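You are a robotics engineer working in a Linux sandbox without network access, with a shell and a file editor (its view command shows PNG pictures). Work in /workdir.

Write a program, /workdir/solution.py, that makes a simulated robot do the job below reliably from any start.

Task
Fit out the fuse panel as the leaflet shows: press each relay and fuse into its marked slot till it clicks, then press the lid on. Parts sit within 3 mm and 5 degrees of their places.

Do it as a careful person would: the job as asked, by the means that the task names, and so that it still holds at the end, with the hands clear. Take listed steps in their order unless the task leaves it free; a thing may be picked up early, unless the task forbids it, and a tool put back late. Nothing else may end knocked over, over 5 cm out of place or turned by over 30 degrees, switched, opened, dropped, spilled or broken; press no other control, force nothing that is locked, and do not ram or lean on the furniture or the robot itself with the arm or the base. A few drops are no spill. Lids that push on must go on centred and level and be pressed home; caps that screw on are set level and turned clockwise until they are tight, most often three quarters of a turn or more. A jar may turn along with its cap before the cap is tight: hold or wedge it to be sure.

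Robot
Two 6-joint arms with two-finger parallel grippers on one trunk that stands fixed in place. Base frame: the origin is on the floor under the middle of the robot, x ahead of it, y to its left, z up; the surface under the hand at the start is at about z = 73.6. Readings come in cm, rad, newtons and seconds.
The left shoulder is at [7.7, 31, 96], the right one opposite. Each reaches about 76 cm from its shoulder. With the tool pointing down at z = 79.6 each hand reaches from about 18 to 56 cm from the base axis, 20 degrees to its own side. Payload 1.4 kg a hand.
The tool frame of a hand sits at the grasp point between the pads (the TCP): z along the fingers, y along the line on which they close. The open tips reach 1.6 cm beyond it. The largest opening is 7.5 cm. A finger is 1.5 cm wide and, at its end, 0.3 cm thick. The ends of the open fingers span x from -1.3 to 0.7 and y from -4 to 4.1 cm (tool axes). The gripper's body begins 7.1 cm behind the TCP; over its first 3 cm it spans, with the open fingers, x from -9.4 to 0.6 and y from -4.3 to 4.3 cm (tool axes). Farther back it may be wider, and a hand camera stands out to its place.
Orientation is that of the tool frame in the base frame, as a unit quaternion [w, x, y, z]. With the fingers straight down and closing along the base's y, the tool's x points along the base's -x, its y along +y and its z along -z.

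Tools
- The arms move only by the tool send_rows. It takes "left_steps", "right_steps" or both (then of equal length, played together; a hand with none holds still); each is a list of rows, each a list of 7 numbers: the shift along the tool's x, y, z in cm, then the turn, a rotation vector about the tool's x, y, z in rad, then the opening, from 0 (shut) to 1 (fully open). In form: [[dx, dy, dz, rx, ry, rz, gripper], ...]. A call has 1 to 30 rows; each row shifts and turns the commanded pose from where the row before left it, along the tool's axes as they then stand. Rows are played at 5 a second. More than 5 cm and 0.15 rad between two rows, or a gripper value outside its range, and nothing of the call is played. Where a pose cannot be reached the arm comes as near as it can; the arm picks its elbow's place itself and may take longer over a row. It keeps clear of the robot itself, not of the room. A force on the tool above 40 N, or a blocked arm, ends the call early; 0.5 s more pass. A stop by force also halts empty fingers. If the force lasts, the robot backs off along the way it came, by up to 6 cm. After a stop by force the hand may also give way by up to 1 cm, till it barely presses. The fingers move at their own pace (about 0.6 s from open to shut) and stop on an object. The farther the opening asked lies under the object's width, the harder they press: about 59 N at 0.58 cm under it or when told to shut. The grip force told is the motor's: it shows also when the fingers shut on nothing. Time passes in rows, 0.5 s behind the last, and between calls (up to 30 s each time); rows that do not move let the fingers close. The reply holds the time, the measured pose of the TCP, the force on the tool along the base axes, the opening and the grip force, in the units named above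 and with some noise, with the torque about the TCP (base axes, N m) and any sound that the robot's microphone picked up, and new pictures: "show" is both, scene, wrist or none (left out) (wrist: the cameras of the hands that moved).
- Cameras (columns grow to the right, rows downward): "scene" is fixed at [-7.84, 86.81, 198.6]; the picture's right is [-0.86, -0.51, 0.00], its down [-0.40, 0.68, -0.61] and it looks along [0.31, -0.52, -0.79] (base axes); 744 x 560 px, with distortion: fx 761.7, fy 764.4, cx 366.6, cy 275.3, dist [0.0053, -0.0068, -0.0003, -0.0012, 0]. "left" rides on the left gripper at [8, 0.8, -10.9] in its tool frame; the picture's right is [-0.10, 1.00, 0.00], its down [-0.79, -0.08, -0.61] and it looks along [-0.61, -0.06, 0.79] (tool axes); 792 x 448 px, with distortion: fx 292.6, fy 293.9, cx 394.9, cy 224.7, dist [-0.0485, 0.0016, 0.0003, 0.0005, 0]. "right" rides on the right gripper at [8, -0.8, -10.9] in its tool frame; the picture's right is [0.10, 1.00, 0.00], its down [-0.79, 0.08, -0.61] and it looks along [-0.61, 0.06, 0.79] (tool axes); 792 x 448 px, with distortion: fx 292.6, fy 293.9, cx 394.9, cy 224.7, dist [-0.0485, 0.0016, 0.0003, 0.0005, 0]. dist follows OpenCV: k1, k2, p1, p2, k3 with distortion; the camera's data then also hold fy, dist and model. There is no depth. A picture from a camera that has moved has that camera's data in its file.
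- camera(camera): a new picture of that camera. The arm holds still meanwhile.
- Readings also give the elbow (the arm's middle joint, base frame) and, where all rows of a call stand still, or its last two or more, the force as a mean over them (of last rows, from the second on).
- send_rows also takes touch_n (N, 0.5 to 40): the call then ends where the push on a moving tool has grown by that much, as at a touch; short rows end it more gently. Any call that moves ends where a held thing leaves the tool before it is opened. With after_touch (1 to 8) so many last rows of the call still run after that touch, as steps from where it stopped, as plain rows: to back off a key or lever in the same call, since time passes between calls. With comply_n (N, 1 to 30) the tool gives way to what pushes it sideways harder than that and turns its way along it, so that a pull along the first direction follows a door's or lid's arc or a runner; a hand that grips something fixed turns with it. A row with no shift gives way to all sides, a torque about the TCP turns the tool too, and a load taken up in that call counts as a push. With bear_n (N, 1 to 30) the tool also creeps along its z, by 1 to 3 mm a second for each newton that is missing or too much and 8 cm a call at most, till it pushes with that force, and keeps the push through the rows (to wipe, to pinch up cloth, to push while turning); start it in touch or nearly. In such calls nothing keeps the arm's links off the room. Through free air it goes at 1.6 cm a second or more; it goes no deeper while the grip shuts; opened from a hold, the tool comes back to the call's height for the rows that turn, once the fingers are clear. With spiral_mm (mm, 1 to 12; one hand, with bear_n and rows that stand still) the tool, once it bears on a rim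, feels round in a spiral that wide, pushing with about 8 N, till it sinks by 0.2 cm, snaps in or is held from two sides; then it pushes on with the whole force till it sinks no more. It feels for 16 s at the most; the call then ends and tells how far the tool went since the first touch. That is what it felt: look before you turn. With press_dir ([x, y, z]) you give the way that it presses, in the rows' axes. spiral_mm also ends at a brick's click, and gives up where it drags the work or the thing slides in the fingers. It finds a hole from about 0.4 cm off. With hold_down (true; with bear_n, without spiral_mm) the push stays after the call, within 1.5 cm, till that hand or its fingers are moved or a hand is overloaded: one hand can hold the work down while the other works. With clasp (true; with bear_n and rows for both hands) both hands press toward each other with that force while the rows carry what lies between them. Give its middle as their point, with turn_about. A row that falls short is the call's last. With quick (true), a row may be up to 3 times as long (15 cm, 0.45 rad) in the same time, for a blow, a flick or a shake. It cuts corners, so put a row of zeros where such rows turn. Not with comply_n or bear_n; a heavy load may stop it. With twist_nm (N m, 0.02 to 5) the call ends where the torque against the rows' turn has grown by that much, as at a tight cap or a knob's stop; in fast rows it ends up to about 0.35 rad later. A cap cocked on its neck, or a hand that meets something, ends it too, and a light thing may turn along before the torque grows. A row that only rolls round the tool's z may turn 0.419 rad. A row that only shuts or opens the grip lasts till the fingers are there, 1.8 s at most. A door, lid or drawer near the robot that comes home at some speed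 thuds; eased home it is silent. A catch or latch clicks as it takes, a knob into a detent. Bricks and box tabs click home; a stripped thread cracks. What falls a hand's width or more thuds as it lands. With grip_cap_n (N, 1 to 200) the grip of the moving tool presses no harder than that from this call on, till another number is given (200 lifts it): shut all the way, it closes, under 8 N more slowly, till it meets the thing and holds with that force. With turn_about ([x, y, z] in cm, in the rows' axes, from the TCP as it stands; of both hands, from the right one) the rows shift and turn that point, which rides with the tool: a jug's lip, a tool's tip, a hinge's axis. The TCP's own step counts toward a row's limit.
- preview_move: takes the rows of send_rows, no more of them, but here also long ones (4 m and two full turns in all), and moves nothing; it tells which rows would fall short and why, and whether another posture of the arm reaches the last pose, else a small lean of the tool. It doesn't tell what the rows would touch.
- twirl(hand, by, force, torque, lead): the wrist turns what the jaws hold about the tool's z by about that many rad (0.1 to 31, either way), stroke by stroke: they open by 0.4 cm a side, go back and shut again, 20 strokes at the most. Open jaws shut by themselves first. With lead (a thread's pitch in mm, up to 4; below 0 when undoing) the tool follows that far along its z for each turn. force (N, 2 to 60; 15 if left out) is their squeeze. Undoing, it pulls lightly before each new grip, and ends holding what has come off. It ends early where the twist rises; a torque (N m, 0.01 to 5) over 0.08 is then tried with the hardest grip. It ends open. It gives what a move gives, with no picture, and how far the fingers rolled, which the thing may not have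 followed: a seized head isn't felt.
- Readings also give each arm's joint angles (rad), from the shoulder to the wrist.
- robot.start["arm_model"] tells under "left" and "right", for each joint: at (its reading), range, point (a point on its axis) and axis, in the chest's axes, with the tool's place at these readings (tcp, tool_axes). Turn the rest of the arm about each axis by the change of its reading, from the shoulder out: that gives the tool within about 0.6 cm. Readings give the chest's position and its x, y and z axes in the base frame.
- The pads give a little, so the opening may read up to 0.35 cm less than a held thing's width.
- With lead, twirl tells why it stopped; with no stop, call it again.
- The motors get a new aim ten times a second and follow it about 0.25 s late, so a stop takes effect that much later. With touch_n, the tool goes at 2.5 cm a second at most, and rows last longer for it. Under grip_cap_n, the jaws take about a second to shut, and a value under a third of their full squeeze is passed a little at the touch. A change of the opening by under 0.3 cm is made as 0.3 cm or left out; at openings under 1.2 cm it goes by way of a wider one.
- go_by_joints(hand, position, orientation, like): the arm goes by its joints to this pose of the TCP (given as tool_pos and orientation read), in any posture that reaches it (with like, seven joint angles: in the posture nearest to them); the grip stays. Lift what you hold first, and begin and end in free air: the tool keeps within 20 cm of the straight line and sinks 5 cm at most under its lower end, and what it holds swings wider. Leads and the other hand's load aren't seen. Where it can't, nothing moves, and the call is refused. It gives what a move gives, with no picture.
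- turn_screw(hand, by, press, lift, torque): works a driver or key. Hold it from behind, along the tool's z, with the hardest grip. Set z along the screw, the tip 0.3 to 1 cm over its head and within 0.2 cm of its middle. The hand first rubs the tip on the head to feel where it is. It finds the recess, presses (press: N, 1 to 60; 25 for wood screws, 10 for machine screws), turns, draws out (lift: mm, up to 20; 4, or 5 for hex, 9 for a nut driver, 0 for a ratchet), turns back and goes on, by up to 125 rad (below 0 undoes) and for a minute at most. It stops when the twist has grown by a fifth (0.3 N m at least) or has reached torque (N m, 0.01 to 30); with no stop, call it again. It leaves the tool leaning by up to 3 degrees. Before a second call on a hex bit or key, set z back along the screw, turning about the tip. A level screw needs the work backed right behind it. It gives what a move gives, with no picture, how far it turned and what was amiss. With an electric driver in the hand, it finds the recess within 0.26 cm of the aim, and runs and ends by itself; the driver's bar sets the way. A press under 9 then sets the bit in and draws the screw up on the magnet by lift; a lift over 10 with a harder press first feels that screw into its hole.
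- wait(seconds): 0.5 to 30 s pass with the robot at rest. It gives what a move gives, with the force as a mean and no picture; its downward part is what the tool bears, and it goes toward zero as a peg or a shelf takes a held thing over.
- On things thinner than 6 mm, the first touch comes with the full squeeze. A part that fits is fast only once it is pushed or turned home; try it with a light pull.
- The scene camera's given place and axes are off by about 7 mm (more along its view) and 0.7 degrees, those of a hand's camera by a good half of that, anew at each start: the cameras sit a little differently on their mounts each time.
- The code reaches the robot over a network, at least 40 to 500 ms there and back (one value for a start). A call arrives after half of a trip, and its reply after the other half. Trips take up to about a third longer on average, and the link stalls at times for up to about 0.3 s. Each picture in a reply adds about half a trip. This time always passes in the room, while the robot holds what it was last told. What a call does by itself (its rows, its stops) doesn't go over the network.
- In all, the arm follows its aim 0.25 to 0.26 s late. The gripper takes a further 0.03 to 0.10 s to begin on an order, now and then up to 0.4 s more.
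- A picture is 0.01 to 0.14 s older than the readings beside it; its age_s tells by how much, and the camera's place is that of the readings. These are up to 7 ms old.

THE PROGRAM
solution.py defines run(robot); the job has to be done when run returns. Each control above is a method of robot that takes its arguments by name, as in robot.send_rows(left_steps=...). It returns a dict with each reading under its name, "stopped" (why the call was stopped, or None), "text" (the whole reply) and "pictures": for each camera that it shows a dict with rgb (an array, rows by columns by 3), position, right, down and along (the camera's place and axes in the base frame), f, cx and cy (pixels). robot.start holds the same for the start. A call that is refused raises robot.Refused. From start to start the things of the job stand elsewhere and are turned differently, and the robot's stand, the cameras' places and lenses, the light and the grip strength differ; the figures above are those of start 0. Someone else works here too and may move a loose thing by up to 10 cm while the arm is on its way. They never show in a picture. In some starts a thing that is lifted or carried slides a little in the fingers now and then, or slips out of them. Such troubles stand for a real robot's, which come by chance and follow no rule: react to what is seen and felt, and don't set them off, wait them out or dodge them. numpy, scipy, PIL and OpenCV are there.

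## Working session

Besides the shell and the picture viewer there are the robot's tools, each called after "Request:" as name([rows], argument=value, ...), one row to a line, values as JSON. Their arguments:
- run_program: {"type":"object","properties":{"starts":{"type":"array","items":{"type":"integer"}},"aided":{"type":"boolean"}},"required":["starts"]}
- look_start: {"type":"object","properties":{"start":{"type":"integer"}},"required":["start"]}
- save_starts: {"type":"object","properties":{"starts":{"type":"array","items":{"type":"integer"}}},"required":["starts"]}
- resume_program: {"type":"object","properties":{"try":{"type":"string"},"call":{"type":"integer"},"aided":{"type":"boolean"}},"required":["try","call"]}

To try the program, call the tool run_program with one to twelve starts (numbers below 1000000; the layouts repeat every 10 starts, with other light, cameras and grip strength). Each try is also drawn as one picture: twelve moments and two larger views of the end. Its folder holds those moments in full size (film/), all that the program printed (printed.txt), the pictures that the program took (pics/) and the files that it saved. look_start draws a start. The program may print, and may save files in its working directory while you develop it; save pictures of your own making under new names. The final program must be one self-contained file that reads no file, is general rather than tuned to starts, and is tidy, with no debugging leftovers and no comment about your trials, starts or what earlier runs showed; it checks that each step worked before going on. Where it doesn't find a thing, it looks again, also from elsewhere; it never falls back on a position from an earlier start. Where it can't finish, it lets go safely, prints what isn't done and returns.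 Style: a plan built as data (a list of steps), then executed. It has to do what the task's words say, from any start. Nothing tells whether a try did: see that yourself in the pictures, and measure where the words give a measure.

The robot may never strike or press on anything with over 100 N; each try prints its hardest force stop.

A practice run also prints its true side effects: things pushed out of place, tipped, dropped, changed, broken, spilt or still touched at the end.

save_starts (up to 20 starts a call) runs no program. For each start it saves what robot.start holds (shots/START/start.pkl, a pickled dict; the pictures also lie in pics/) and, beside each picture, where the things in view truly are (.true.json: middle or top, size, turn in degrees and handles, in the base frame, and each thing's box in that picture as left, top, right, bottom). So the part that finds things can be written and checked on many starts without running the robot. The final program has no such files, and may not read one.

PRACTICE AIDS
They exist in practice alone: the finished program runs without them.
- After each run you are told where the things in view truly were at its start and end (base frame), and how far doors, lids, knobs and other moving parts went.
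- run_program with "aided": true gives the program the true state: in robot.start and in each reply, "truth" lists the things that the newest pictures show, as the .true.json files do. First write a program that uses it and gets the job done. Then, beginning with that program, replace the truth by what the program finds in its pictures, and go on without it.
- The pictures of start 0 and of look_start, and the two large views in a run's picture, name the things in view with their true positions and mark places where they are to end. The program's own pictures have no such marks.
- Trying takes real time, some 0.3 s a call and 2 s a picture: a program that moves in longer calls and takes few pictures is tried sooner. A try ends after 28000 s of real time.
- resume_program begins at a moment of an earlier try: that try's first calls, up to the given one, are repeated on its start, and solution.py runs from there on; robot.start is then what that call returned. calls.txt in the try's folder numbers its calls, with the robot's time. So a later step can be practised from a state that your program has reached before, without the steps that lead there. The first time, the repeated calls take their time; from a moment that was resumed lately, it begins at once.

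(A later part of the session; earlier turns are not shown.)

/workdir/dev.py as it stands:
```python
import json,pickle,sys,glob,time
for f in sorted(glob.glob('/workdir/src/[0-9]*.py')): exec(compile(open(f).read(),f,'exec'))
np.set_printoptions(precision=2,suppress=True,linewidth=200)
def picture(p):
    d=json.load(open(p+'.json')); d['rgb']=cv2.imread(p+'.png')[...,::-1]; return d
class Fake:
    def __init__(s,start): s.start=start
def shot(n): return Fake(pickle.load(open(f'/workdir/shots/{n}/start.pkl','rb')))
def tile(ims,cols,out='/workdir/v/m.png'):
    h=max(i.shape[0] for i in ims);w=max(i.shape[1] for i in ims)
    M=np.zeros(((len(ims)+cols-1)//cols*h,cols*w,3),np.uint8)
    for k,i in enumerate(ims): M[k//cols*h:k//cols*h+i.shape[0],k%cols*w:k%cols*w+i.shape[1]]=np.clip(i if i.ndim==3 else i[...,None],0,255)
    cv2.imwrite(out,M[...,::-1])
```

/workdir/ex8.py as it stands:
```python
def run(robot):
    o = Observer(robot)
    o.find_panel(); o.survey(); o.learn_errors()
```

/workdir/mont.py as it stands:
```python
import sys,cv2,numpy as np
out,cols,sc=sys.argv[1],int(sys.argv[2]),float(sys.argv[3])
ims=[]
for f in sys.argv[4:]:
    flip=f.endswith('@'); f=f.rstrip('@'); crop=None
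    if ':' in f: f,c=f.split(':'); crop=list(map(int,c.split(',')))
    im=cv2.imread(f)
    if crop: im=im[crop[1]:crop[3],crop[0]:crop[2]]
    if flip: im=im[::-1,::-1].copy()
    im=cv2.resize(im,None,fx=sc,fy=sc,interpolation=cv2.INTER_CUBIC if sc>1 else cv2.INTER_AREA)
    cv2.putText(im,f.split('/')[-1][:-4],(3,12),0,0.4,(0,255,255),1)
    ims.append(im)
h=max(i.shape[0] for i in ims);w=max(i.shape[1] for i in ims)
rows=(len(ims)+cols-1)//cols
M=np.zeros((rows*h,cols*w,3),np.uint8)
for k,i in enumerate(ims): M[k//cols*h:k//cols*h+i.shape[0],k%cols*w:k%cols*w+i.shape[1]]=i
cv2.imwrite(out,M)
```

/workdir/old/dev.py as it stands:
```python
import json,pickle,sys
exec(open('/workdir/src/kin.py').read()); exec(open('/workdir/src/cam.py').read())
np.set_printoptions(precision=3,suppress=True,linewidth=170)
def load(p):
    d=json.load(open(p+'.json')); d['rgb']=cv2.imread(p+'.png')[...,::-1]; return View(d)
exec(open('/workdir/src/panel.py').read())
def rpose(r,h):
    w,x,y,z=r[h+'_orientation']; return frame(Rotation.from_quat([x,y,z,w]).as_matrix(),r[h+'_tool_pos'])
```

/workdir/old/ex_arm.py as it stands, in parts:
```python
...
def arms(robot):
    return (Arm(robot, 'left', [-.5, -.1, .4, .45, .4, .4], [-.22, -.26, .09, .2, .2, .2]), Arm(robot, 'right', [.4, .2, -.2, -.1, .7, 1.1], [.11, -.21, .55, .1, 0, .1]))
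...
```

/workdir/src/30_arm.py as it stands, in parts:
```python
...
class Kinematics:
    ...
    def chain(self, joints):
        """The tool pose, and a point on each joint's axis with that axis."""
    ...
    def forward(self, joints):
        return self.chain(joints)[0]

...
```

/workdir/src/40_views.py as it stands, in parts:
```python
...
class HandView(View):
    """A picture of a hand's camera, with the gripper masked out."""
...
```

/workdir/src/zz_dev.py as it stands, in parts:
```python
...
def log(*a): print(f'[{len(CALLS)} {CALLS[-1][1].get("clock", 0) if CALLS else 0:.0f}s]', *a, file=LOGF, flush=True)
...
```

Request:
run_program(starts=[1,2,3,4,5,6,7,8,9,12], aided=true)

```text
start 1: the program ran to its end; ended at 124 s after 33 calls; force stops 0; side effects: none; picture: runs/011_start1/film.png
truly, at the start (base frame, cm): relay middle [41.9, -23.2, 76.4], turned 117.0 degrees; relay middle [34.1, -53.5, 76.4], turned 109.0 degrees; relay middle [9.1, -54.3, 76.4], turned 167.0 degrees; relay middle [36.1, -30.8, 76.4], turned -131.0 degrees; relay middle [33.9, -45.2, 76.4], turned -164.0 degrees; maxi fuse middle [66.8, -0.4, 75.4], turned -131.0 degrees; maxi fuse middle [66.3, -45.6, 75.4], turned -47.0 degrees; maxi fuse middle [90.4, -4.1, 75.4], turned 13.0 degrees; maxi fuse middle [83.6, -34.4, 75.4], turned 57.0 degrees; maxi fuse middle [77.6, -30.6, 75.4], turned -31.0 degrees; maxi fuse middle [55.4, -14.6, 75.4], turned -114.0 degrees; maxi fuse middle [82.3, -5.7, 75.4], turned -125.0 degrees; maxi fuse middle [47.7, -8.2, 75.4], turned -133.0 degrees; maxi fuse middle [49.0, -22.7, 75.4], turned 112.0 degrees; maxi fuse middle [63.3, -6.5, 75.4], turned 125.0 degrees; fuse panel lid middle [24.9, -70.9,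 78.5], turned 42.0 degrees
truly, at the end (base frame, cm): relay middle [41.9, -23.2, 76.4], turned 117.0 degrees; relay middle [34.1, -53.5, 76.4], turned 109.0 degrees; relay middle [9.1, -54.3, 76.4], turned 167.0 degrees; relay middle [36.1, -30.8, 76.4], turned -131.0 degrees; relay middle [33.9, -45.2, 76.4], turned -164.0 degrees; maxi fuse middle [66.8, -0.4, 75.4], turned -131.0 degrees; maxi fuse middle [66.3, -45.6, 75.4], turned -47.0 degrees; maxi fuse middle [90.4, -4.1, 75.4], turned 13.0 degrees; maxi fuse middle [83.6, -34.4, 75.4], turned 57.0 degrees; maxi fuse middle [77.6, -30.6, 75.4], turned -31.0 degrees; maxi fuse middle [55.4, -14.6, 75.4], turned -114.0 degrees; maxi fuse middle [82.3, -5.7, 75.4], turned -125.0 degrees; maxi fuse middle [47.7, -8.2, 75.4], turned -133.0 degrees; maxi fuse middle [49.0, -22.7, 75.4], turned 112.0 degrees; maxi fuse middle [63.3, -6.5, 75.4], turned 125.0 degrees; fuse panel lid middle [24.9, -70.9, 78.5], turned 42.0 degrees

start 2: the program ran to its end; ended at 119 s after 32 calls; force stops 0; side effects: none; picture: runs/011_start2/film.png
truly, at the start (base frame, cm): relay middle [30.0, -20.1, 75.7], turned -12.0 degrees; relay middle [48.4, -12.9, 76.0], turned -88.0 degrees; relay middle [31.3, -29.7, 75.7], turned -85.0 degrees; relay middle [35.6, 3.1, 75.7], turned 49.0 degrees; relay middle [32.3, -3.8, 75.7], turned -63.0 degrees; maxi fuse middle [67.2, -4.5, 74.7], turned -4.0 degrees; maxi fuse middle [54.7, 19.0, 74.7], turned 167.0 degrees; maxi fuse middle [70.7, 31.8, 74.7], turned -97.0 degrees; maxi fuse middle [61.1, 27.0, 74.7], turned 154.0 degrees; maxi fuse middle [37.7, 11.1, 74.7], turned 102.0 degrees; maxi fuse middle [26.7, 9.8, 74.7], turned 3.0 degrees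; maxi fuse middle [63.4, 13.6, 74.7], turned -16.0 degrees; maxi fuse middle [41.0, 19.0, 74.7], turned 96.0 degrees; maxi fuse middle [61.0, 21.6, 74.7], turned 175.0 degrees; maxi fuse middle [26.9, 43.6, 74.7], turned -27.0 degrees; fuse panel lid middle [64.0, -30.3, 77.8], turned 96.0 degrees
truly, at the end (base frame, cm): relay middle [30.0, -20.1, 75.7], turned -12.0 degrees; relay middle [48.4, -12.9, 76.0], turned -88.0 degrees; relay middle [31.3, -29.7, 75.7], turned -85.0 degrees; relay middle [35.6, 3.1, 75.7], turned 49.0 degrees; relay middle [32.3, -3.8, 75.7], turned -63.0 degrees; maxi fuse middle [67.2, -4.5, 74.7], turned -4.0 degrees; maxi fuse middle [54.7, 19.0, 74.7], turned 167.0 degrees; maxi fuse middle [70.7, 31.8, 74.7], turned -97.0 degrees; maxi fuse middle [61.1, 27.0, 74.7], turned 154.0 degrees; maxi fuse middle [37.7, 11.1, 74.7], turned 102.0 degrees; maxi fuse middle [26.7, 9.8, 74.7], turned 3.0 degrees; maxi fuse middle [63.4, 13.6, 74.7], turned -16.0 degrees; maxi fuse middle [41.0, 19.0, 74.7], turned 96.0 degrees; maxi fuse middle [61.0, 21.6, 74.7], turned 175.0 degrees; maxi fuse middle [26.9, 43.6, 74.7], turned -27.0 degrees; fuse panel lid middle [64.0, -30.3, 77.8], turned 96.0 degrees

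start 3: the program ran to its end; ended at 145 s after 37 calls; force stops 0; side effects: none; picture: runs/011_start3/film.png
truly, at the start (base frame, cm): relay middle [60.9, -24.9, 75.0], turned -143.0 degrees; relay middle [21.8, -31.7, 75.0], turned -157.0 degrees; relay middle [20.8, -39.2, 75.0], turned -144.0 degrees; relay middle [28.1, -10.7, 75.0], turned -27.0 degrees; relay middle [50.3, -27.6, 75.1], turned -131.0 degrees; maxi fuse middle [36.5, 6.0, 74.0], turned 100.0 degrees; maxi fuse middle [61.0, 38.2, 74.0], turned 94.0 degrees; maxi fuse middle [36.6, 37.7, 74.0], turned -22.0 degrees; maxi fuse middle [69.6, 15.6, 74.0], turned -88.0 degrees; maxi fuse middle [57.4, 29.9, 74.0], turned 82.0 degrees; maxi fuse middle [27.2, 15.3, 74.0], turned -12.0 degrees; maxi fuse middle [62.5, 12.3, 74.0], turned -10.0 degrees; maxi fuse middle [43.2, 8.2, 74.0], turned -142.0 degrees; maxi fuse middle [64.9, -12.7, 74.0], turned 99.0 degrees; maxi fuse middle [65.3, 2.6, 74.0], turned -64.0 degrees; fuse panel lid middle [54.8, -43.8, 77.1], turned -96.0 degrees
truly, at the end (base frame, cm): relay middle [60.9, -24.9, 75.0], turned -143.0 degrees; relay middle [21.8, -31.7, 75.0], turned -157.0 degrees; relay middle [28.1, -10.7, 75.0], turned -27.0 degrees; relay middle [50.3, -27.6, 75.1], turned -131.0 degrees; maxi fuse middle [36.5, 6.0, 74.0], turned 100.0 degrees; maxi fuse middle [61.0, 38.2, 74.0], turned 94.0 degrees; maxi fuse middle [36.6, 37.7, 74.0], turned -22.0 degrees; maxi fuse middle [69.6, 15.6, 74.0], turned -88.0 degrees; maxi fuse middle [57.4, 29.9, 74.0], turned 82.0 degrees; maxi fuse middle [27.2, 15.3, 74.0], turned -12.0 degrees; maxi fuse middle [62.5, 12.3, 74.0], turned -10.0 degrees; maxi fuse middle [43.2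, 8.2, 74.0], turned -142.0 degrees; maxi fuse middle [64.9, -12.7, 74.0], turned 99.0 degrees; maxi fuse middle [65.3, 2.6, 74.0], turned -64.0 degrees; fuse panel lid middle [54.8, -43.8, 77.1], turned -96.0 degrees; fuse stand middle [51.1, 18.9, 74.5], turned -103.0 degrees

start 4: the program ran to its end; ended at 103 s after 33 calls; force stops 0; side effects: none; picture: runs/011_start4/film.png
truly, at the start (base frame, cm): relay middle [74.2, 29.6, 76.1], turned -105.0 degrees; relay middle [51.9, 49.5, 76.1], turned 136.0 degrees; relay middle [44.0, 44.1, 76.4], turned -16.0 degrees; relay middle [29.4, 37.7, 76.1], turned -78.0 degrees; maxi fuse middle [18.9, 74.8, 75.2], turned -83.0 degrees; maxi fuse middle [37.5, 39.0, 75.2], turned -123.0 degrees; maxi fuse middle [24.2, 42.0, 75.2], turned 34.0 degrees; maxi fuse middle [1.8, 49.7, 75.2], turned -70.0 degrees; maxi fuse middle [39.1, 69.1, 75.2], turned 49.0 degrees; maxi fuse middle [12.4, 47.0, 75.2], turned 8.0 degrees; maxi fuse middle [19.6, 89.3, 75.2], turned -7.0 degrees; maxi fuse middle [11.7, 91.0, 75.2], turned -58.0 degrees; maxi fuse middle [14.5, 53.9, 75.2], turned 158.0 degrees; maxi fuse middle [20.7, 48.5, 75.2], turned -114.0 degrees; fuse panel lid middle [75.6, 50.1, 78.2], turned -5.0 degrees; fuse stand middle [6.4, 69.3, 75.6], turned -30.0 degrees
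truly, at the end (base frame, cm): relay middle [74.2, 29.6, 76.1], turned -105.0 degrees; relay middle [51.9, 49.5, 76.1], turned 136.0 degrees; relay middle [44.0, 44.1, 76.4], turned -16.0 degrees; relay middle [50.2, 22.4, 76.1], turned 98.0 degrees; relay middle [29.4, 37.7, 76.1], turned -78.0 degrees; maxi fuse middle [18.9, 74.8, 75.2], turned -83.0 degrees; maxi fuse middle [37.5, 39.0, 75.2], turned -123.0 degrees; maxi fuse middle [24.2, 42.0, 75.2], turned 34.0 degrees; maxi fuse middle [1.8, 49.7, 75.2], turned -70.0 degrees; maxi fuse middle [39.1, 69.1, 75.2], turned 49.0 degrees; maxi fuse middle [12.4, 47.0, 75.2], turned 8.0 degrees; maxi fuse middle [19.6, 89.3, 75.2], turned -7.0 degrees; maxi fuse middle [11.7, 91.0, 75.2], turned -58.0 degrees; maxi fuse middle [14.5, 53.9, 75.2], turned 158.0 degrees; maxi fuse middle [20.7, 48.5, 75.2], turned -114.0 degrees; fuse panel lid middle [75.6, 50.1, 78.2], turned -5.0 degrees

start 5: the program ran to its end; ended at 130 s after 35 calls; force stops 0; side effects: none; picture: runs/011_start5/film.png
truly, at the start (base frame, cm): relay middle [48.6, -55.3, 74.7], turned -41.0 degrees; relay middle [35.5, -5.1, 74.7], turned 137.0 degrees; relay middle [26.5, -17.8, 74.7], turned -51.0 degrees; relay middle [62.3, -16.7, 74.7], turned 171.0 degrees; relay middle [42.5, -18.6, 74.9], turned -91.0 degrees; maxi fuse middle [37.9, 1.1, 73.7], turned -68.0 degrees; maxi fuse middle [34.9, -16.3, 73.7], turned 126.0 degrees; maxi fuse middle [36.9, 9.2, 73.7], turned -174.0 degrees; maxi fuse middle [61.6, 12.7, 73.7], turned 17.0 degrees; maxi fuse middle [57.0, 18.6, 73.7], turned 71.0 degrees; maxi fuse middle [31.6, 21.7, 73.7], turned 51.0 degrees; maxi fuse middle [50.7, 12.1, 73.7],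 turned 61.0 degrees; maxi fuse middle [61.1, 4.8, 73.7], turned -5.0 degrees; maxi fuse middle [68.4, 27.7, 73.7], turned -104.0 degrees; maxi fuse middle [58.3, 28.0, 73.7], turned -44.0 degrees; fuse panel lid middle [53.8, -32.8, 76.8], turned -89.0 degrees
truly, at the end (base frame, cm): relay middle [48.6, -55.3, 74.7], turned -41.0 degrees; relay middle [35.5, -5.1, 74.7], turned 137.0 degrees; relay middle [26.5, -17.8, 74.7], turned -51.0 degrees; relay middle [62.3, -16.7, 74.7], turned 171.0 degrees; relay middle [42.5, -18.6, 74.9], turned -91.0 degrees; maxi fuse middle [37.9, 1.1, 73.7], turned -68.0 degrees; maxi fuse middle [34.9, -16.3, 73.7], turned 126.0 degrees; maxi fuse middle [36.9, 9.2, 73.7], turned -174.0 degrees; maxi fuse middle [61.6, 12.7, 73.7], turned 17.0 degrees; maxi fuse middle [57.0, 18.6, 73.7], turned 71.0 degrees; maxi fuse middle [31.6, 21.7, 73.7], turned 51.0 degrees; maxi fuse middle [50.7, 12.1, 73.7], turned 61.0 degrees; maxi fuse middle [61.1, 4.8, 73.7], turned -5.0 degrees; maxi fuse middle [68.4, 27.7, 73.7], turned -104.0 degrees; maxi fuse middle [58.3, 28.0, 73.7], turned -44.0 degrees; fuse panel lid middle [53.8, -32.8, 76.8], turned -89.0 degrees

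start 6: the program ran to its end; ended at 146 s after 36 calls; force stops 0; side effects: none; picture: runs/011_start6/film.png
truly, at the start (base frame, cm): relay middle [28.8, -45.6, 74.6], turned -131.0 degrees; relay middle [28.6, -55.7, 74.6], turned 110.0 degrees; relay middle [33.6, -34.0, 74.6], turned 7.0 degrees; relay middle [28.0, -63.8, 74.6], turned 160.0 degrees; relay middle [39.4, -66.1, 74.6], turned -1.0 degrees; maxi fuse middle [36.2, -11.8, 73.7], turned -8.0 degrees; maxi fuse middle [36.9, -3.6, 73.7], turned 18.0 degrees; maxi fuse middle [56.8, 29.6, 73.7], turned -10.0 degrees; maxi fuse middle [66.7, -12.7, 73.7], turned 34.0 degrees; maxi fuse middle [71.3, 1.7, 73.7], turned 132.0 degrees; maxi fuse middle [60.7, -2.3, 73.7], turned 91.0 degrees; maxi fuse middle [59.5, -28.4, 73.7], turned 101.0 degrees; maxi fuse middle [62.5, 3.9, 73.7], turned 96.0 degrees; maxi fuse middle [45.6, 23.8, 73.7], turned -117.0 degrees; maxi fuse middle [47.0, -2.1, 73.7], turned 79.0 degrees; fuse panel lid middle [61.5, -50.8, 76.7], turned -5.0 degrees
truly, at the end (base frame, cm): relay middle [28.8, -45.6, 74.6], turned -131.0 degrees; relay middle [28.6, -55.7, 74.6], turned 110.0 degrees; relay middle [33.6, -34.0, 74.6], turned 7.0 degrees; relay middle [28.0, -63.8, 74.6], turned 160.0 degrees; relay middle [39.4, -66.1, 74.6], turned -1.0 degrees; maxi fuse middle [36.2, -11.8, 73.7], turned -8.0 degrees; maxi fuse middle [36.9, -3.6, 73.7], turned 18.0 degrees; maxi fuse middle [56.8, 29.6, 73.7], turned -10.0 degrees; maxi fuse middle [66.7, -12.7, 73.7], turned 34.0 degrees; maxi fuse middle [71.3, 1.7, 73.7], turned 132.0 degrees; maxi fuse middle [60.7, -2.3, 73.7], turned 91.0 degrees; maxi fuse middle [59.5, -28.4, 73.7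], turned 101.0 degrees; maxi fuse middle [62.5, 3.9, 73.7], turned 96.0 degrees; maxi fuse middle [45.6, 23.8, 73.7], turned -117.0 degrees; maxi fuse middle [47.0, -2.1, 73.7], turned 79.0 degrees; fuse panel lid middle [61.5, -50.8, 76.7], turned -5.0 degrees

start 7: the program ran to its end; ended at 123 s after 35 calls; force stops 0; side effects: none; picture: runs/011_start7/film.png
truly, at the start (base frame, cm): relay middle [38.4, -7.6, 75.1], turned 97.0 degrees; relay middle [33.5, -30.3, 75.1], turned 173.0 degrees; relay middle [31.8, -21.8, 75.1], turned 0.0 degrees; relay middle [47.0, -42.8, 75.1], turned -142.0 degrees; relay middle [38.3, 6.6, 75.1], turned -126.0 degrees; maxi fuse middle [37.8, 19.4, 74.1], turned 148.0 degrees; maxi fuse middle [37.7, 48.9, 74.1], turned -29.0 degrees; maxi fuse middle [58.9, 43.9, 74.1], turned 107.0 degrees; maxi fuse middle [25.5, 20.9, 74.1], turned 20.0 degrees; maxi fuse middle [39.0, 0.5, 74.1], turned 26.0 degrees; maxi fuse middle [54.3, 24.0, 74.1], turned 74.0 degrees; maxi fuse middle [35.4, 29.8, 74.1], turned 117.0 degrees; maxi fuse middle [54.0, 50.0, 74.1], turned 157.0 degrees; maxi fuse middle [62.7, 14.4, 74.1], turned 62.0 degrees; maxi fuse middle [26.8, 15.3, 74.1], turned 58.0 degrees; fuse panel lid middle [63.6, -29.2, 77.2], turned -67.0 degrees
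truly, at the end (base frame, cm): relay middle [38.4, -7.6, 75.1], turned 97.0 degrees; relay middle [33.5, -30.3, 75.1], turned 173.0 degrees; relay middle [31.8, -21.8, 75.1], turned 0.0 degrees; relay middle [47.0, -42.8, 75.1], turned -142.0 degrees; relay middle [38.3, 6.6, 75.1], turned -126.0 degrees; maxi fuse middle [37.8, 19.4, 74.1], turned 148.0 degrees; maxi fuse middle [37.7, 48.9, 74.1], turned -29.0 degrees; maxi fuse middle [58.9, 43.9, 74.1], turned 107.0 degrees; maxi fuse middle [25.5, 20.9, 74.1], turned 20.0 degrees; maxi fuse middle [39.0, 0.5, 74.1], turned 26.0 degrees; maxi fuse middle [54.3, 24.0, 74.1], turned 74.0 degrees; maxi fuse middle [35.4, 29.8, 74.1], turned 117.0 degrees; maxi fuse middle [54.0, 50.0, 74.1], turned 157.0 degrees; maxi fuse middle [62.7, 14.4, 74.1], turned 62.0 degrees; maxi fuse middle [26.8, 15.3, 74.1], turned 58.0 degrees; fuse panel lid middle [63.6, -29.2, 77.2], turned -67.0 degrees

start 8: the program ran to its end; ended at 117 s after 34 calls; force stops 0; side effects: none; picture: runs/011_start8/film.png
truly, at the start (base frame, cm): relay middle [62.7, -17.9, 75.9], turned -46.0 degrees; relay middle [46.4, -2.4, 75.9], turned -97.0 degrees; relay middle [68.1, -50.8, 75.9], turned -10.0 degrees; relay middle [54.6, -14.8, 75.9], turned -18.0 degrees; relay middle [49.4, -28.7, 75.9], turned -71.0 degrees; maxi fuse middle [86.5, 23.8, 75.0], turned 17.0 degrees; maxi fuse middle [47.9, -14.7, 75.0], turned 95.0 degrees; maxi fuse middle [82.5, 30.7, 75.0], turned 43.0 degrees; maxi fuse middle [76.0, 16.6, 75.0], turned -124.0 degrees; maxi fuse middle [56.0, 20.8, 75.0], turned -104.0 degrees; maxi fuse middle [80.7, 7.3, 75.0], turned -125.0 degrees; maxi fuse middle [65.0, 13.4, 75.2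], turned 44.0 degrees; maxi fuse middle [55.9, 6.5, 75.0], turned -18.0 degrees; maxi fuse middle [86.6, 15.2, 75.0], turned 180.0 degrees; maxi fuse middle [43.3, 18.9, 75.0], turned -21.0 degrees; fuse panel lid middle [73.3, -30.6, 78.0], turned 87.0 degrees
truly, at the end (base frame, cm): relay middle [62.7, -17.9, 75.9], turned -46.0 degrees; relay middle [46.4, -2.4, 75.9], turned -97.0 degrees; relay middle [68.1, -50.8, 75.9], turned -10.0 degrees; relay middle [54.6, -14.8, 75.9], turned -18.0 degrees; relay middle [49.4, -28.7, 75.9], turned -71.0 degrees; maxi fuse middle [86.5, 23.8, 75.0], turned 17.0 degrees; maxi fuse middle [47.9, -14.7, 75.0], turned 95.0 degrees; maxi fuse middle [82.5, 30.7, 75.0], turned 43.0 degrees; maxi fuse middle [76.0, 16.6, 75.0], turned -124.0 degrees; maxi fuse middle [56.0, 20.8, 75.0], turned -104.0 degrees; maxi fuse middle [80.7, 7.3, 75.0], turned -125.0 degrees; maxi fuse middle [65.0, 13.4, 75.2], turned 44.0 degrees; maxi fuse middle [55.9, 6.5, 75.0], turned -18.0 degrees; maxi fuse middle [86.6, 15.2, 75.0], turned 180.0 degrees; maxi fuse middle [43.3, 18.9, 75.0], turned -21.0 degrees; fuse panel lid middle [73.3, -30.6, 78.0], turned 87.0 degrees

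start 9: the program did not end by itself; ended at 123 s after 36 calls; force stops 0; side effects: none; picture: runs/011_start9/film.png
truly, at the start (base frame, cm): relay middle [31.6, -24.8, 75.3], turned 26.0 degrees; relay middle [64.6, 3.5, 75.3], turned 136.0 degrees; relay middle [56.8, -25.8, 75.3], turned 13.0 degrees; relay middle [63.5, 12.2, 75.3], turned -8.0 degrees; relay middle [37.0, -5.9, 75.3], turned 15.0 degrees; maxi fuse middle [28.5, 11.9, 74.3], turned 128.0 degrees; maxi fuse middle [59.7, 19.2, 74.3], turned -169.0 degrees; maxi fuse middle [56.9, 37.5, 74.3], turned -80.0 degrees; maxi fuse middle [30.7, 18.5, 74.3], turned 99.0 degrees; maxi fuse middle [33.8, 4.4, 74.3], turned -55.0 degrees; maxi fuse middle [30.9, 26.2, 74.3], turned 153.0 degrees; maxi fuse middle [29.8, 40.0, 74.3], turned 160.0 degrees; maxi fuse middle [49.7, 46.9, 74.3], turned 19.0 degrees; maxi fuse middle [60.8, 26.7, 74.3], turned 68.0 degrees; maxi fuse middle [35.8, 13.4, 74.3], turned 39.0 degrees; fuse panel lid middle [74.8, -26.0, 77.4], turned -142.0 degrees
truly, at the end (base frame, cm): relay middle [31.6, -24.8, 75.3], turned 26.0 degrees; relay middle [64.6, 3.5, 75.3], turned 136.0 degrees; relay middle [56.8, -25.8, 75.3], turned 13.0 degrees; relay middle [63.5, 12.2, 75.3], turned -8.0 degrees; relay middle [37.0, -5.9, 75.3], turned 15.0 degrees; maxi fuse middle [28.5, 11.9, 74.3], turned 128.0 degrees; maxi fuse middle [59.7, 19.2, 74.3], turned -169.0 degrees; maxi fuse middle [56.9, 37.5, 74.3], turned -80.0 degrees; maxi fuse middle [30.7, 18.5, 74.3], turned 99.0 degrees; maxi fuse middle [33.8, 4.4, 74.3], turned -55.0 degrees; maxi fuse middle [30.9, 26.2, 74.3], turned 153.0 degrees; maxi fuse middle [29.8, 40.0, 74.3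], turned 160.0 degrees; maxi fuse middle [49.7, 46.9, 74.3], turned 19.0 degrees; maxi fuse middle [60.8, 26.7, 74.3], turned 68.0 degrees; maxi fuse middle [35.8, 13.4, 74.3], turned 39.0 degrees; fuse panel lid middle [74.8, -26.0, 77.4], turned -142.0 degrees

start 12: the program ran to its end; ended at 119 s after 33 calls; force stops 0; side effects: none; picture: runs/011_start12/film.png
truly, at the start (base frame, cm): relay middle [45.0, -19.6, 76.4], turned -12.0 degrees; relay middle [63.4, -12.4, 76.6], turned -88.0 degrees; relay middle [46.3, -29.2, 76.4], turned -85.0 degrees; relay middle [50.6, 3.6, 76.4], turned 49.0 degrees; relay middle [47.3, -3.3, 76.4], turned -63.0 degrees; maxi fuse middle [82.2, -4.0, 75.4], turned -4.0 degrees; maxi fuse middle [69.7, 19.4, 75.4], turned 167.0 degrees; maxi fuse middle [85.7, 32.3, 75.4], turned -97.0 degrees; maxi fuse middle [76.1, 27.5, 75.4], turned 154.0 degrees; maxi fuse middle [52.7, 11.6, 75.4], turned 102.0 degrees; maxi fuse middle [41.7, 10.3, 75.4], turned 3.0 degrees; maxi fuse middle [78.4, 14.1, 75.4], turned -16.0 degrees; maxi fuse middle [56.0, 19.4, 75.4], turned 96.0 degrees; maxi fuse middle [76.0, 22.1, 75.4], turned 175.0 degrees; maxi fuse middle [41.9, 44.1, 75.4], turned -27.0 degrees; fuse panel lid middle [79.0, -29.8, 78.5], turned 96.0 degrees
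truly, at the end (base frame, cm): relay middle [45.0, -19.6, 76.4], turned -12.0 degrees; relay middle [63.4, -12.4, 76.6], turned -88.0 degrees; relay middle [46.3, -29.2, 76.4], turned -85.0 degrees; relay middle [50.6, 3.6, 76.4], turned 49.0 degrees; relay middle [47.3, -3.3, 76.4], turned -63.0 degrees; maxi fuse middle [82.2, -4.0, 75.4], turned -4.0 degrees; maxi fuse middle [69.7, 19.4, 75.4], turned 167.0 degrees; maxi fuse middle [85.7, 32.3, 75.4], turned -97.0 degrees; maxi fuse middle [76.1, 27.5, 75.4], turned 154.0 degrees; maxi fuse middle [52.7, 11.6, 75.4], turned 102.0 degrees; maxi fuse middle [41.7, 10.3, 75.4], turned 3.0 degrees; maxi fuse middle [78.4, 14.1, 75.4], turned -16.0 degrees; maxi fuse middle [56.0, 19.4, 75.4], turned 96.0 degrees; maxi fuse middle [76.0, 22.1, 75.4], turned 175.0 degrees; maxi fuse middle [41.9, 44.1, 75.4], turned -27.0 degrees; fuse panel lid middle [79.0, -29.8, 78.5], turned 96.0 degrees
```

```bash
cd /workdir; for d in runs/011_*; do echo $d; grep -E "SETBACK|!!|Error" $d/log.txt | cut -c1-200; tail -4 $d/log.txt | cut -c1-190; done
```

```text
runs/011_start1
[33 124s] calib 23 [ 51.42 -34.93  79.23] [-55.23] rms [0.04 0.05 0.04 0.12 0.21 0.06]
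[33 124s]      [ 0.03  0.15 -0.61  2.13 -0.22  0.77] [-0.03 -0.44  0.19] [ 0.57 -0.13 -0.02] [0.  0.6 0.2 4.  3.2 0.1] [ 2.8  0.2 -0.8  1.7  2.6 -0.4]
[33 124s]      [ 0.36 -1.11  0.55  1.12 -0.93 -0.04] [-0.13 -0.08 -0.61] [ 0.25 -0.18 -0.09] [ 0.   1.1  0.8  4.5 -8.1  0.1] [ 2.1 -1.4  0.7  2.2 -0.5  0.9]
[33 124s] real 233.68736243247986 cpu 26.144389371
runs/011_start12
[25 83s]   !! None ['left hand out of reach, approached as far as the arm can: row 10 (row 10: joint 4 at its end (1 is at the shoulder); short by 1.9 cm and 0.052 rad)']
[25 83s] SETBACK the left arm stopped: out of reach
[26 84s]   !! None ['left hand out of reach, approached as far as the arm can: row 2 (row 2: joint 4 at its end (1 is at the shoulder); short by 1.9 cm and 0.052 rad)']
[26 84s] SETBACK the left arm stopped: out of reach
[33 119s] calib 23 [66.81  0.65 78.66] [0.] rms [0.23 1.15 0.34 1.08 0.34 0.49]
[33 119s]      [-1.96 -2.24  1.32 -5.94  1.07 -3.08] [-0.06 -0.37  0.29] [ 0.14 -0.12 -0.35] [-0.   2.8  2.6 -1.8 -4.7 -0. ] [ 0.6 -2.8  1.6 -1.2  3.5  2.1]
[33 119s]      [-1.63  2.18 -1.47  2.08 -0.57 -0.69] [ 0.58 -0.47 -0.44] [0.88 0.58 0.19] [-0.  -0.1 -0.5  2.8  0.7  0.1] [  1.6   2.7  -1.8 -10.2 -14.3   0.4]
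[33 119s] real 233.1316945552826 cpu 26.655573125
runs/011_start2
[4 16s]   !! None ['left hand out of reach, approached as far as the arm can: row 12 (row 12: joint 4 at its end (1 is at the shoulder); short by 0.4 cm and 0.017 rad)']
[4 16s] SETBACK the left arm stopped: out of reach
[11 46s]   !! None ['left hand out of reach, approached as far as the arm can: row 17 (row 17: joint 4 at its end (1 is at the shoulder); short by 0.6 cm and 0.035 rad)']
[11 46s] SETBACK the left arm stopped: out of reach
[22 84s]   !! None ['left hand out of reach, approached as far as the arm can: row 6 (row 6: joint 4 at its end (1 is at the shoulder); short by 1.4 cm and 0.105 rad)']
[22 84s] SETBACK the left arm stopped: out of reach
[24 91s]   !! None ['left hand out of reach, approached as far as the arm can: row 13 (row 13: joint 4 at its end (1 is at the shoulder); short by 0.8 cm and 0.052 rad)']
[24 91s] SETBACK the left arm stopped: out of reach
[32 118s] calib 19 [51.76 -0.12 78.26] [-0.98] rms [0.13 0.99 0.18 0.25 0.27 0.12]
[32 118s]      [-2.75 -1.01 -1.24 -5.07  1.11 -2.52] [0.07 0.08 0.19] [ 0.52  0.12 -0.16] [-0.   1.5  7.2  6.4  5.5 -0. ] [ 2.1 -1.3 -1.5 -4.1  4.2  1. ]
[32 118s]      [-2.22  0.06 -0.13  2.38 -1.88 -0.15] [0.3  0.14 0.11] [-0.26  0.2   0.04] [ 0.   0.4  0.6  3.9 -6.3  0.1] [ 2.   0.1 -0.2  2.8  2.7  1.5]
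[32 118s] real 242.51986646652222 cpu 27.692522945
runs/011_start3
[9 35s]   !! None ['the left forearm leant on something, up to 15 N']
[37 145s] calib 21 [ 48.93 -12.33  77.58] [-11.67] rms [0.14 1.38 0.24 0.2  0.27 0.11]
[37 145s]      [-1.51  0.06 -0.06 -2.75  0.05 -0.85] [ 0.23  0.27 -0.9 ] [0.24 0.36 0.12] [-0.   0.7 -2.   4.  -2.5 -0.1] [ 2.1  0.1 -0.1  2.9  1.5  1.1]
[37 145s]      [-1.33  0.04  0.25  0.75 -1.24 -1.4 ] [-0.07  0.17 -0.01] [ 0.56  0.02 -0.08] [ 0.   0.1 -0.7  0.5  0.  -0. ] [2.7 0.1 0.3 4.2 2.2 0.8]
[37 145s] real 254.6392936706543 cpu 31.317991115
runs/011_start4
[33 102s] calib 27 [32.27 55.68 78.88] [60.25] rms [0.15 0.09 0.17 0.24 0.27 0.24]
[33 102s]      [ 0.73 -0.06 -0.41  1.03 -1.99  1.09] [ 0.3  -0.12 -0.91] [ 0.18 -0.17 -0.15] [-0.   0.1  3.   5.7 -3.5  0. ] [ 1.9 -0.1 -0.5  2.3  0.3  0.3]
[33 102s]      [ 0.32 -0.58 -0.32 -0.71 -0.12 -0.08] [-0.02  0.51 -0.19] [-0.11  0.3   0.23] [-0.   1.3  4.6 -5.  -2.5 -0.2] [ 2.1 -0.7 -0.4  7.8  3.8  0.9]
[33 102s] real 227.3893847465515 cpu 26.686459368
runs/011_start5
[35 130s] calib 28 [50.63 -4.49 77.44] [-2.17] rms [0.07 0.08 0.14 0.25 0.27 0.11]
[35 130s]      [-0.29 -1.37  1.89 -2.68 -0.42 -2.53] [-0.06 -0.06 -0.04] [-0.32  0.32  0.04] [ 0.   3.  -6.5  1.2 -3.4 -0. ] [ 1.9 -1.7  2.3  0.5 -2.5 -0.3]
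[35 130s]      [-0.9  -0.93  0.32 -0.77 -0.23  2.04] [ 0.25 -0.08 -0.12] [-0.42  0.09  0.17] [ 0.   1.1  0.9  4.9 -1.6 -0.1] [ 2.1 -1.2  0.4  1.4  1.8 -0.3]
[35 130s] real 239.94549441337585 cpu 29.665451132
runs/011_start6
[36 145s] calib 25 [ 49.78 -20.24  77.4 ] [-7.28] rms [0.11 0.83 0.13 0.31 0.24 0.18]
[36 145s]      [ 0.98  0.21 -1.08  2.11 -1.21  5.13] [0.34 0.14 0.12] [-0.01 -0.27  0.14] [ 0.   2.3  2.9  1.6 -5.4 -0.2] [ 1.5  0.3 -1.3  7.3 -4.6  4.9]
[36 145s]      [-0.11 -1.16  1.01  0.89  1.   -1.4 ] [-0.16  0.29 -0.54] [0.26 0.23 0.11] [-0.   1.1 -0.4  4.1 -2.5  0. ] [ 2.6 -1.4  1.3  2.2  2.4  1.1]
[36 145s] real 245.38093662261963 cpu 26.478415252
runs/011_start7
[35 123s] calib 25 [51.46  5.09 77.6 ] [10.29] rms [0.09 0.88 0.13 0.18 0.28 0.15]
[35 123s]      [ 1.49  0.21 -0.64  1.05 -0.19 -0.83] [-0.09 -0.44  0.47] [-0.21 -0.42 -0.37] [ 0.   0.5  2.7  5.8 -1.5  0.1] [ 1.7  0.3 -0.8  1.1  1.8  0.7]
[35 123s]      [ 1.01 -0.24  0.34 -2.53 -0.41 -0.86] [ 0.05 -0.23 -0.62] [-0.09 -0.08 -0.15] [-0.   0.5  0.4  2.3 -5.1  0. ] [ 2.7 -0.3  0.4  3.2  2.  -0.8]
[35 123s] real 242.15965270996094 cpu 28.033417939
runs/011_start8
[34 117s] calib 1 [ 62.22 -10.14  78.37] [-8.1] rms [0.01 0.01 0.01 0.02 0.01 0.01]
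[34 117s]      [-0.   -0.01 -0.01 -0.01 -2.28 -0.  ] [-0. -0.  0.] [-0.09 -0.11 -0.08] [-0. -0. -0.  0.  0. -0.] [ 0. -0. -0.  0.  0. -0.]
[34 117s]      [-0.  0. -0.  0.  0.  0.] [-0.  0.  0.] [-0.  0.  0.] [ 0. -0. -0.  0. -0.  0.] [-0. -0.  0.  0.  0. -0.]
[34 117s] real 239.99121737480164 cpu 27.376914306
runs/011_start9
[17 65s] sight 17 left False
[17 65s] calib 8 [49.36  9.14 78.27] [12.77] rms [0.06 0.07 0.04 0.15 0.38 0.09]
[17 65s]      [ 1.84  0.32 -0.03  1.24 -0.52 -1.34] [ 0.14  0.29 -1.09] [-0.52  0.3   0.06] [ 0.   0.4  0.  -0.7  2.7 -0. ] [ 1.7  0.4 -0.   1.5 -0.3 -1.6]
[17 65s]      [ 1.29 -1.15  0.81 -2.91 -1.15  2.15] [0.43 0.13 0.49] [-0.06  0.06  0.09] [ 0.   0.2  0.6 -1.2 -0.1 -0. ] [-1.6 -1.4  1.  -3.6 -1.4  2.6]
```

```bash
cd /workdir && cat runs/011_start9/printed.txt | tail -5; ls runs/011_start9; tail -3 runs/011_start9/calls.txt | cut -c1-200; free -g | head -2; cat /sys/fs/cgroup/memory.max 2>/dev/null; cat runs/011_start8/log.txt | head -12 | cut -c1-150; ls runs/011_start3/film; cat >> dev.py <<'E'
def load(run, cls=None):
    """Rebuilds the observer and all views of a run."""
    d=pickle.load(open(f'/workdir/runs/{run}/log.pkl','rb'))
    o=(cls or Observer)(Fake(d['start'])); o.d=d; o.run=run
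    return o
def view(o,rec,own=True):
    a=o.arms[rec['arm']=='right']; a.trail=rec['trail']; a.width=rec['width']
    if own: a.errors=rec['errors']
    v=HandView(picture(f"/workdir/runs/{o.run}/pics/{rec['call']:03d}_{rec['arm']}"),a); v.call=rec['call']; v.rec=rec
    return v
def truth(o,upto=None):
    T={}
    for r in [o.d['start']]+[c[1] for c in o.d['calls'][:upto]]:
        for t in r.get('truth',[]): T[(t['name'],*t['centre'])]=t
    return list(T.values())
E
python3 - <<'E'
from dev import *
o=load('011_start3')
for n,h,c,q in o.d['moves'][7:10]:
    a=o.arms[h=='right']; print(n,h,c[-1],q,a.kin.chain(c[-1])[1][2:5].ravel(),a.kin.forward(q)[:3,3]); print('   mid',a.kin.chain(c[len(c)//2])[1][2:5].ravel())
E
python3 mont.py v/m.png 3 0.8 runs/011_start8/pics/00[1-4]*.png runs/011_start3/pics/00[89]*.png
```

```text
calls.txt
film
film.png
log.txt
pics
printed.txt
solution.py
34 114.8 s send_rows
35 118.5 s send_rows
36 123.1 s send_rows
               total        used        free      shared  buff/cache   available
Mem:               3           0           3           0           0           3
[3 9s] sight 0 left [ 3.23 -3.04 -2.25  1.94  1.5   1.9 ]
[3 9s] sight 0 left [ 3.23 -3.04 -2.25  1.94  1.5   1.9 ]
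[3 9s] sight 0 right False
[3 9s] sight 1 left False
[3 9s] sight 2 left False
[3 9s] sight 3 right False
[3 9s] calib 1 [ 62.22 -10.14  78.37] [-8.1] rms [0.01 0.01 0.01 0.02 0.01 0.01]
[3 9s]      [-0.   -0.01 -0.01 -0.01 -2.28 -0.  ] [-0. -0.  0.] [-0.09 -0.11 -0.08] [-0. -0. -0.  0.  0. -0.] [ 0. -0. -0.  0.  0. -0.]
[3 9s]      [-0.  0. -0.  0.  0.  0.] [-0.  0.  0.] [-0.  0.  0.] [ 0. -0. -0.  0. -0.  0.] [-0. -0.  0.  0.  0. -0.]
[14 54s] sight 5 left False
[14 54s] sight 6 left False
[14 54s] sight 7 left False
00_0s.png
01_12s.png
02_18s.png
03_35s.png
04_50s.png
05_63s.png
06_76s.png
07_97s.png
08_109s.png
09_122s.png
10_130s.png
11_145s.png
8 left [-0.9   0.53  1.14  1.46  0.35  1.65] [-0.9   0.52  1.14  1.46  0.35  1.64] [ 15.43  18.02 118.84  30.97  -1.7  116.41  31.04  -1.79 109.01] [39.09  3.98 95.05]
   mid [ 13.02  22.55 121.09  30.28   4.25 119.18  30.3    4.23 111.78]
10 left [ 0.33  0.42  1.37  1.19 -0.55 -1.62] [ 0.33  0.43  1.36  1.19 -0.55 -1.62] [ 18.12  34.14 120.09  41.42  42.1  114.62  42.53  42.49 107.31] [48.56 31.35 95.34]
   mid [ 25.32  25.84 115.53  42.29  22.2  133.84  46.89  21.21 128.13]
11 left [ 0.55 -0.09  1.57  1.71  0.01  0.03] [ 0.54 -0.09  1.57  1.71  0.01  0.02] [  5.62  29.76 122.29  27.03  42.88 124.61  26.72  42.68 117.22] [ 22.34  40.08 100.71]
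   mid [ 10.12  32.07 122.28  32.62  43.45 121.66  32.8   43.54 114.27]
```

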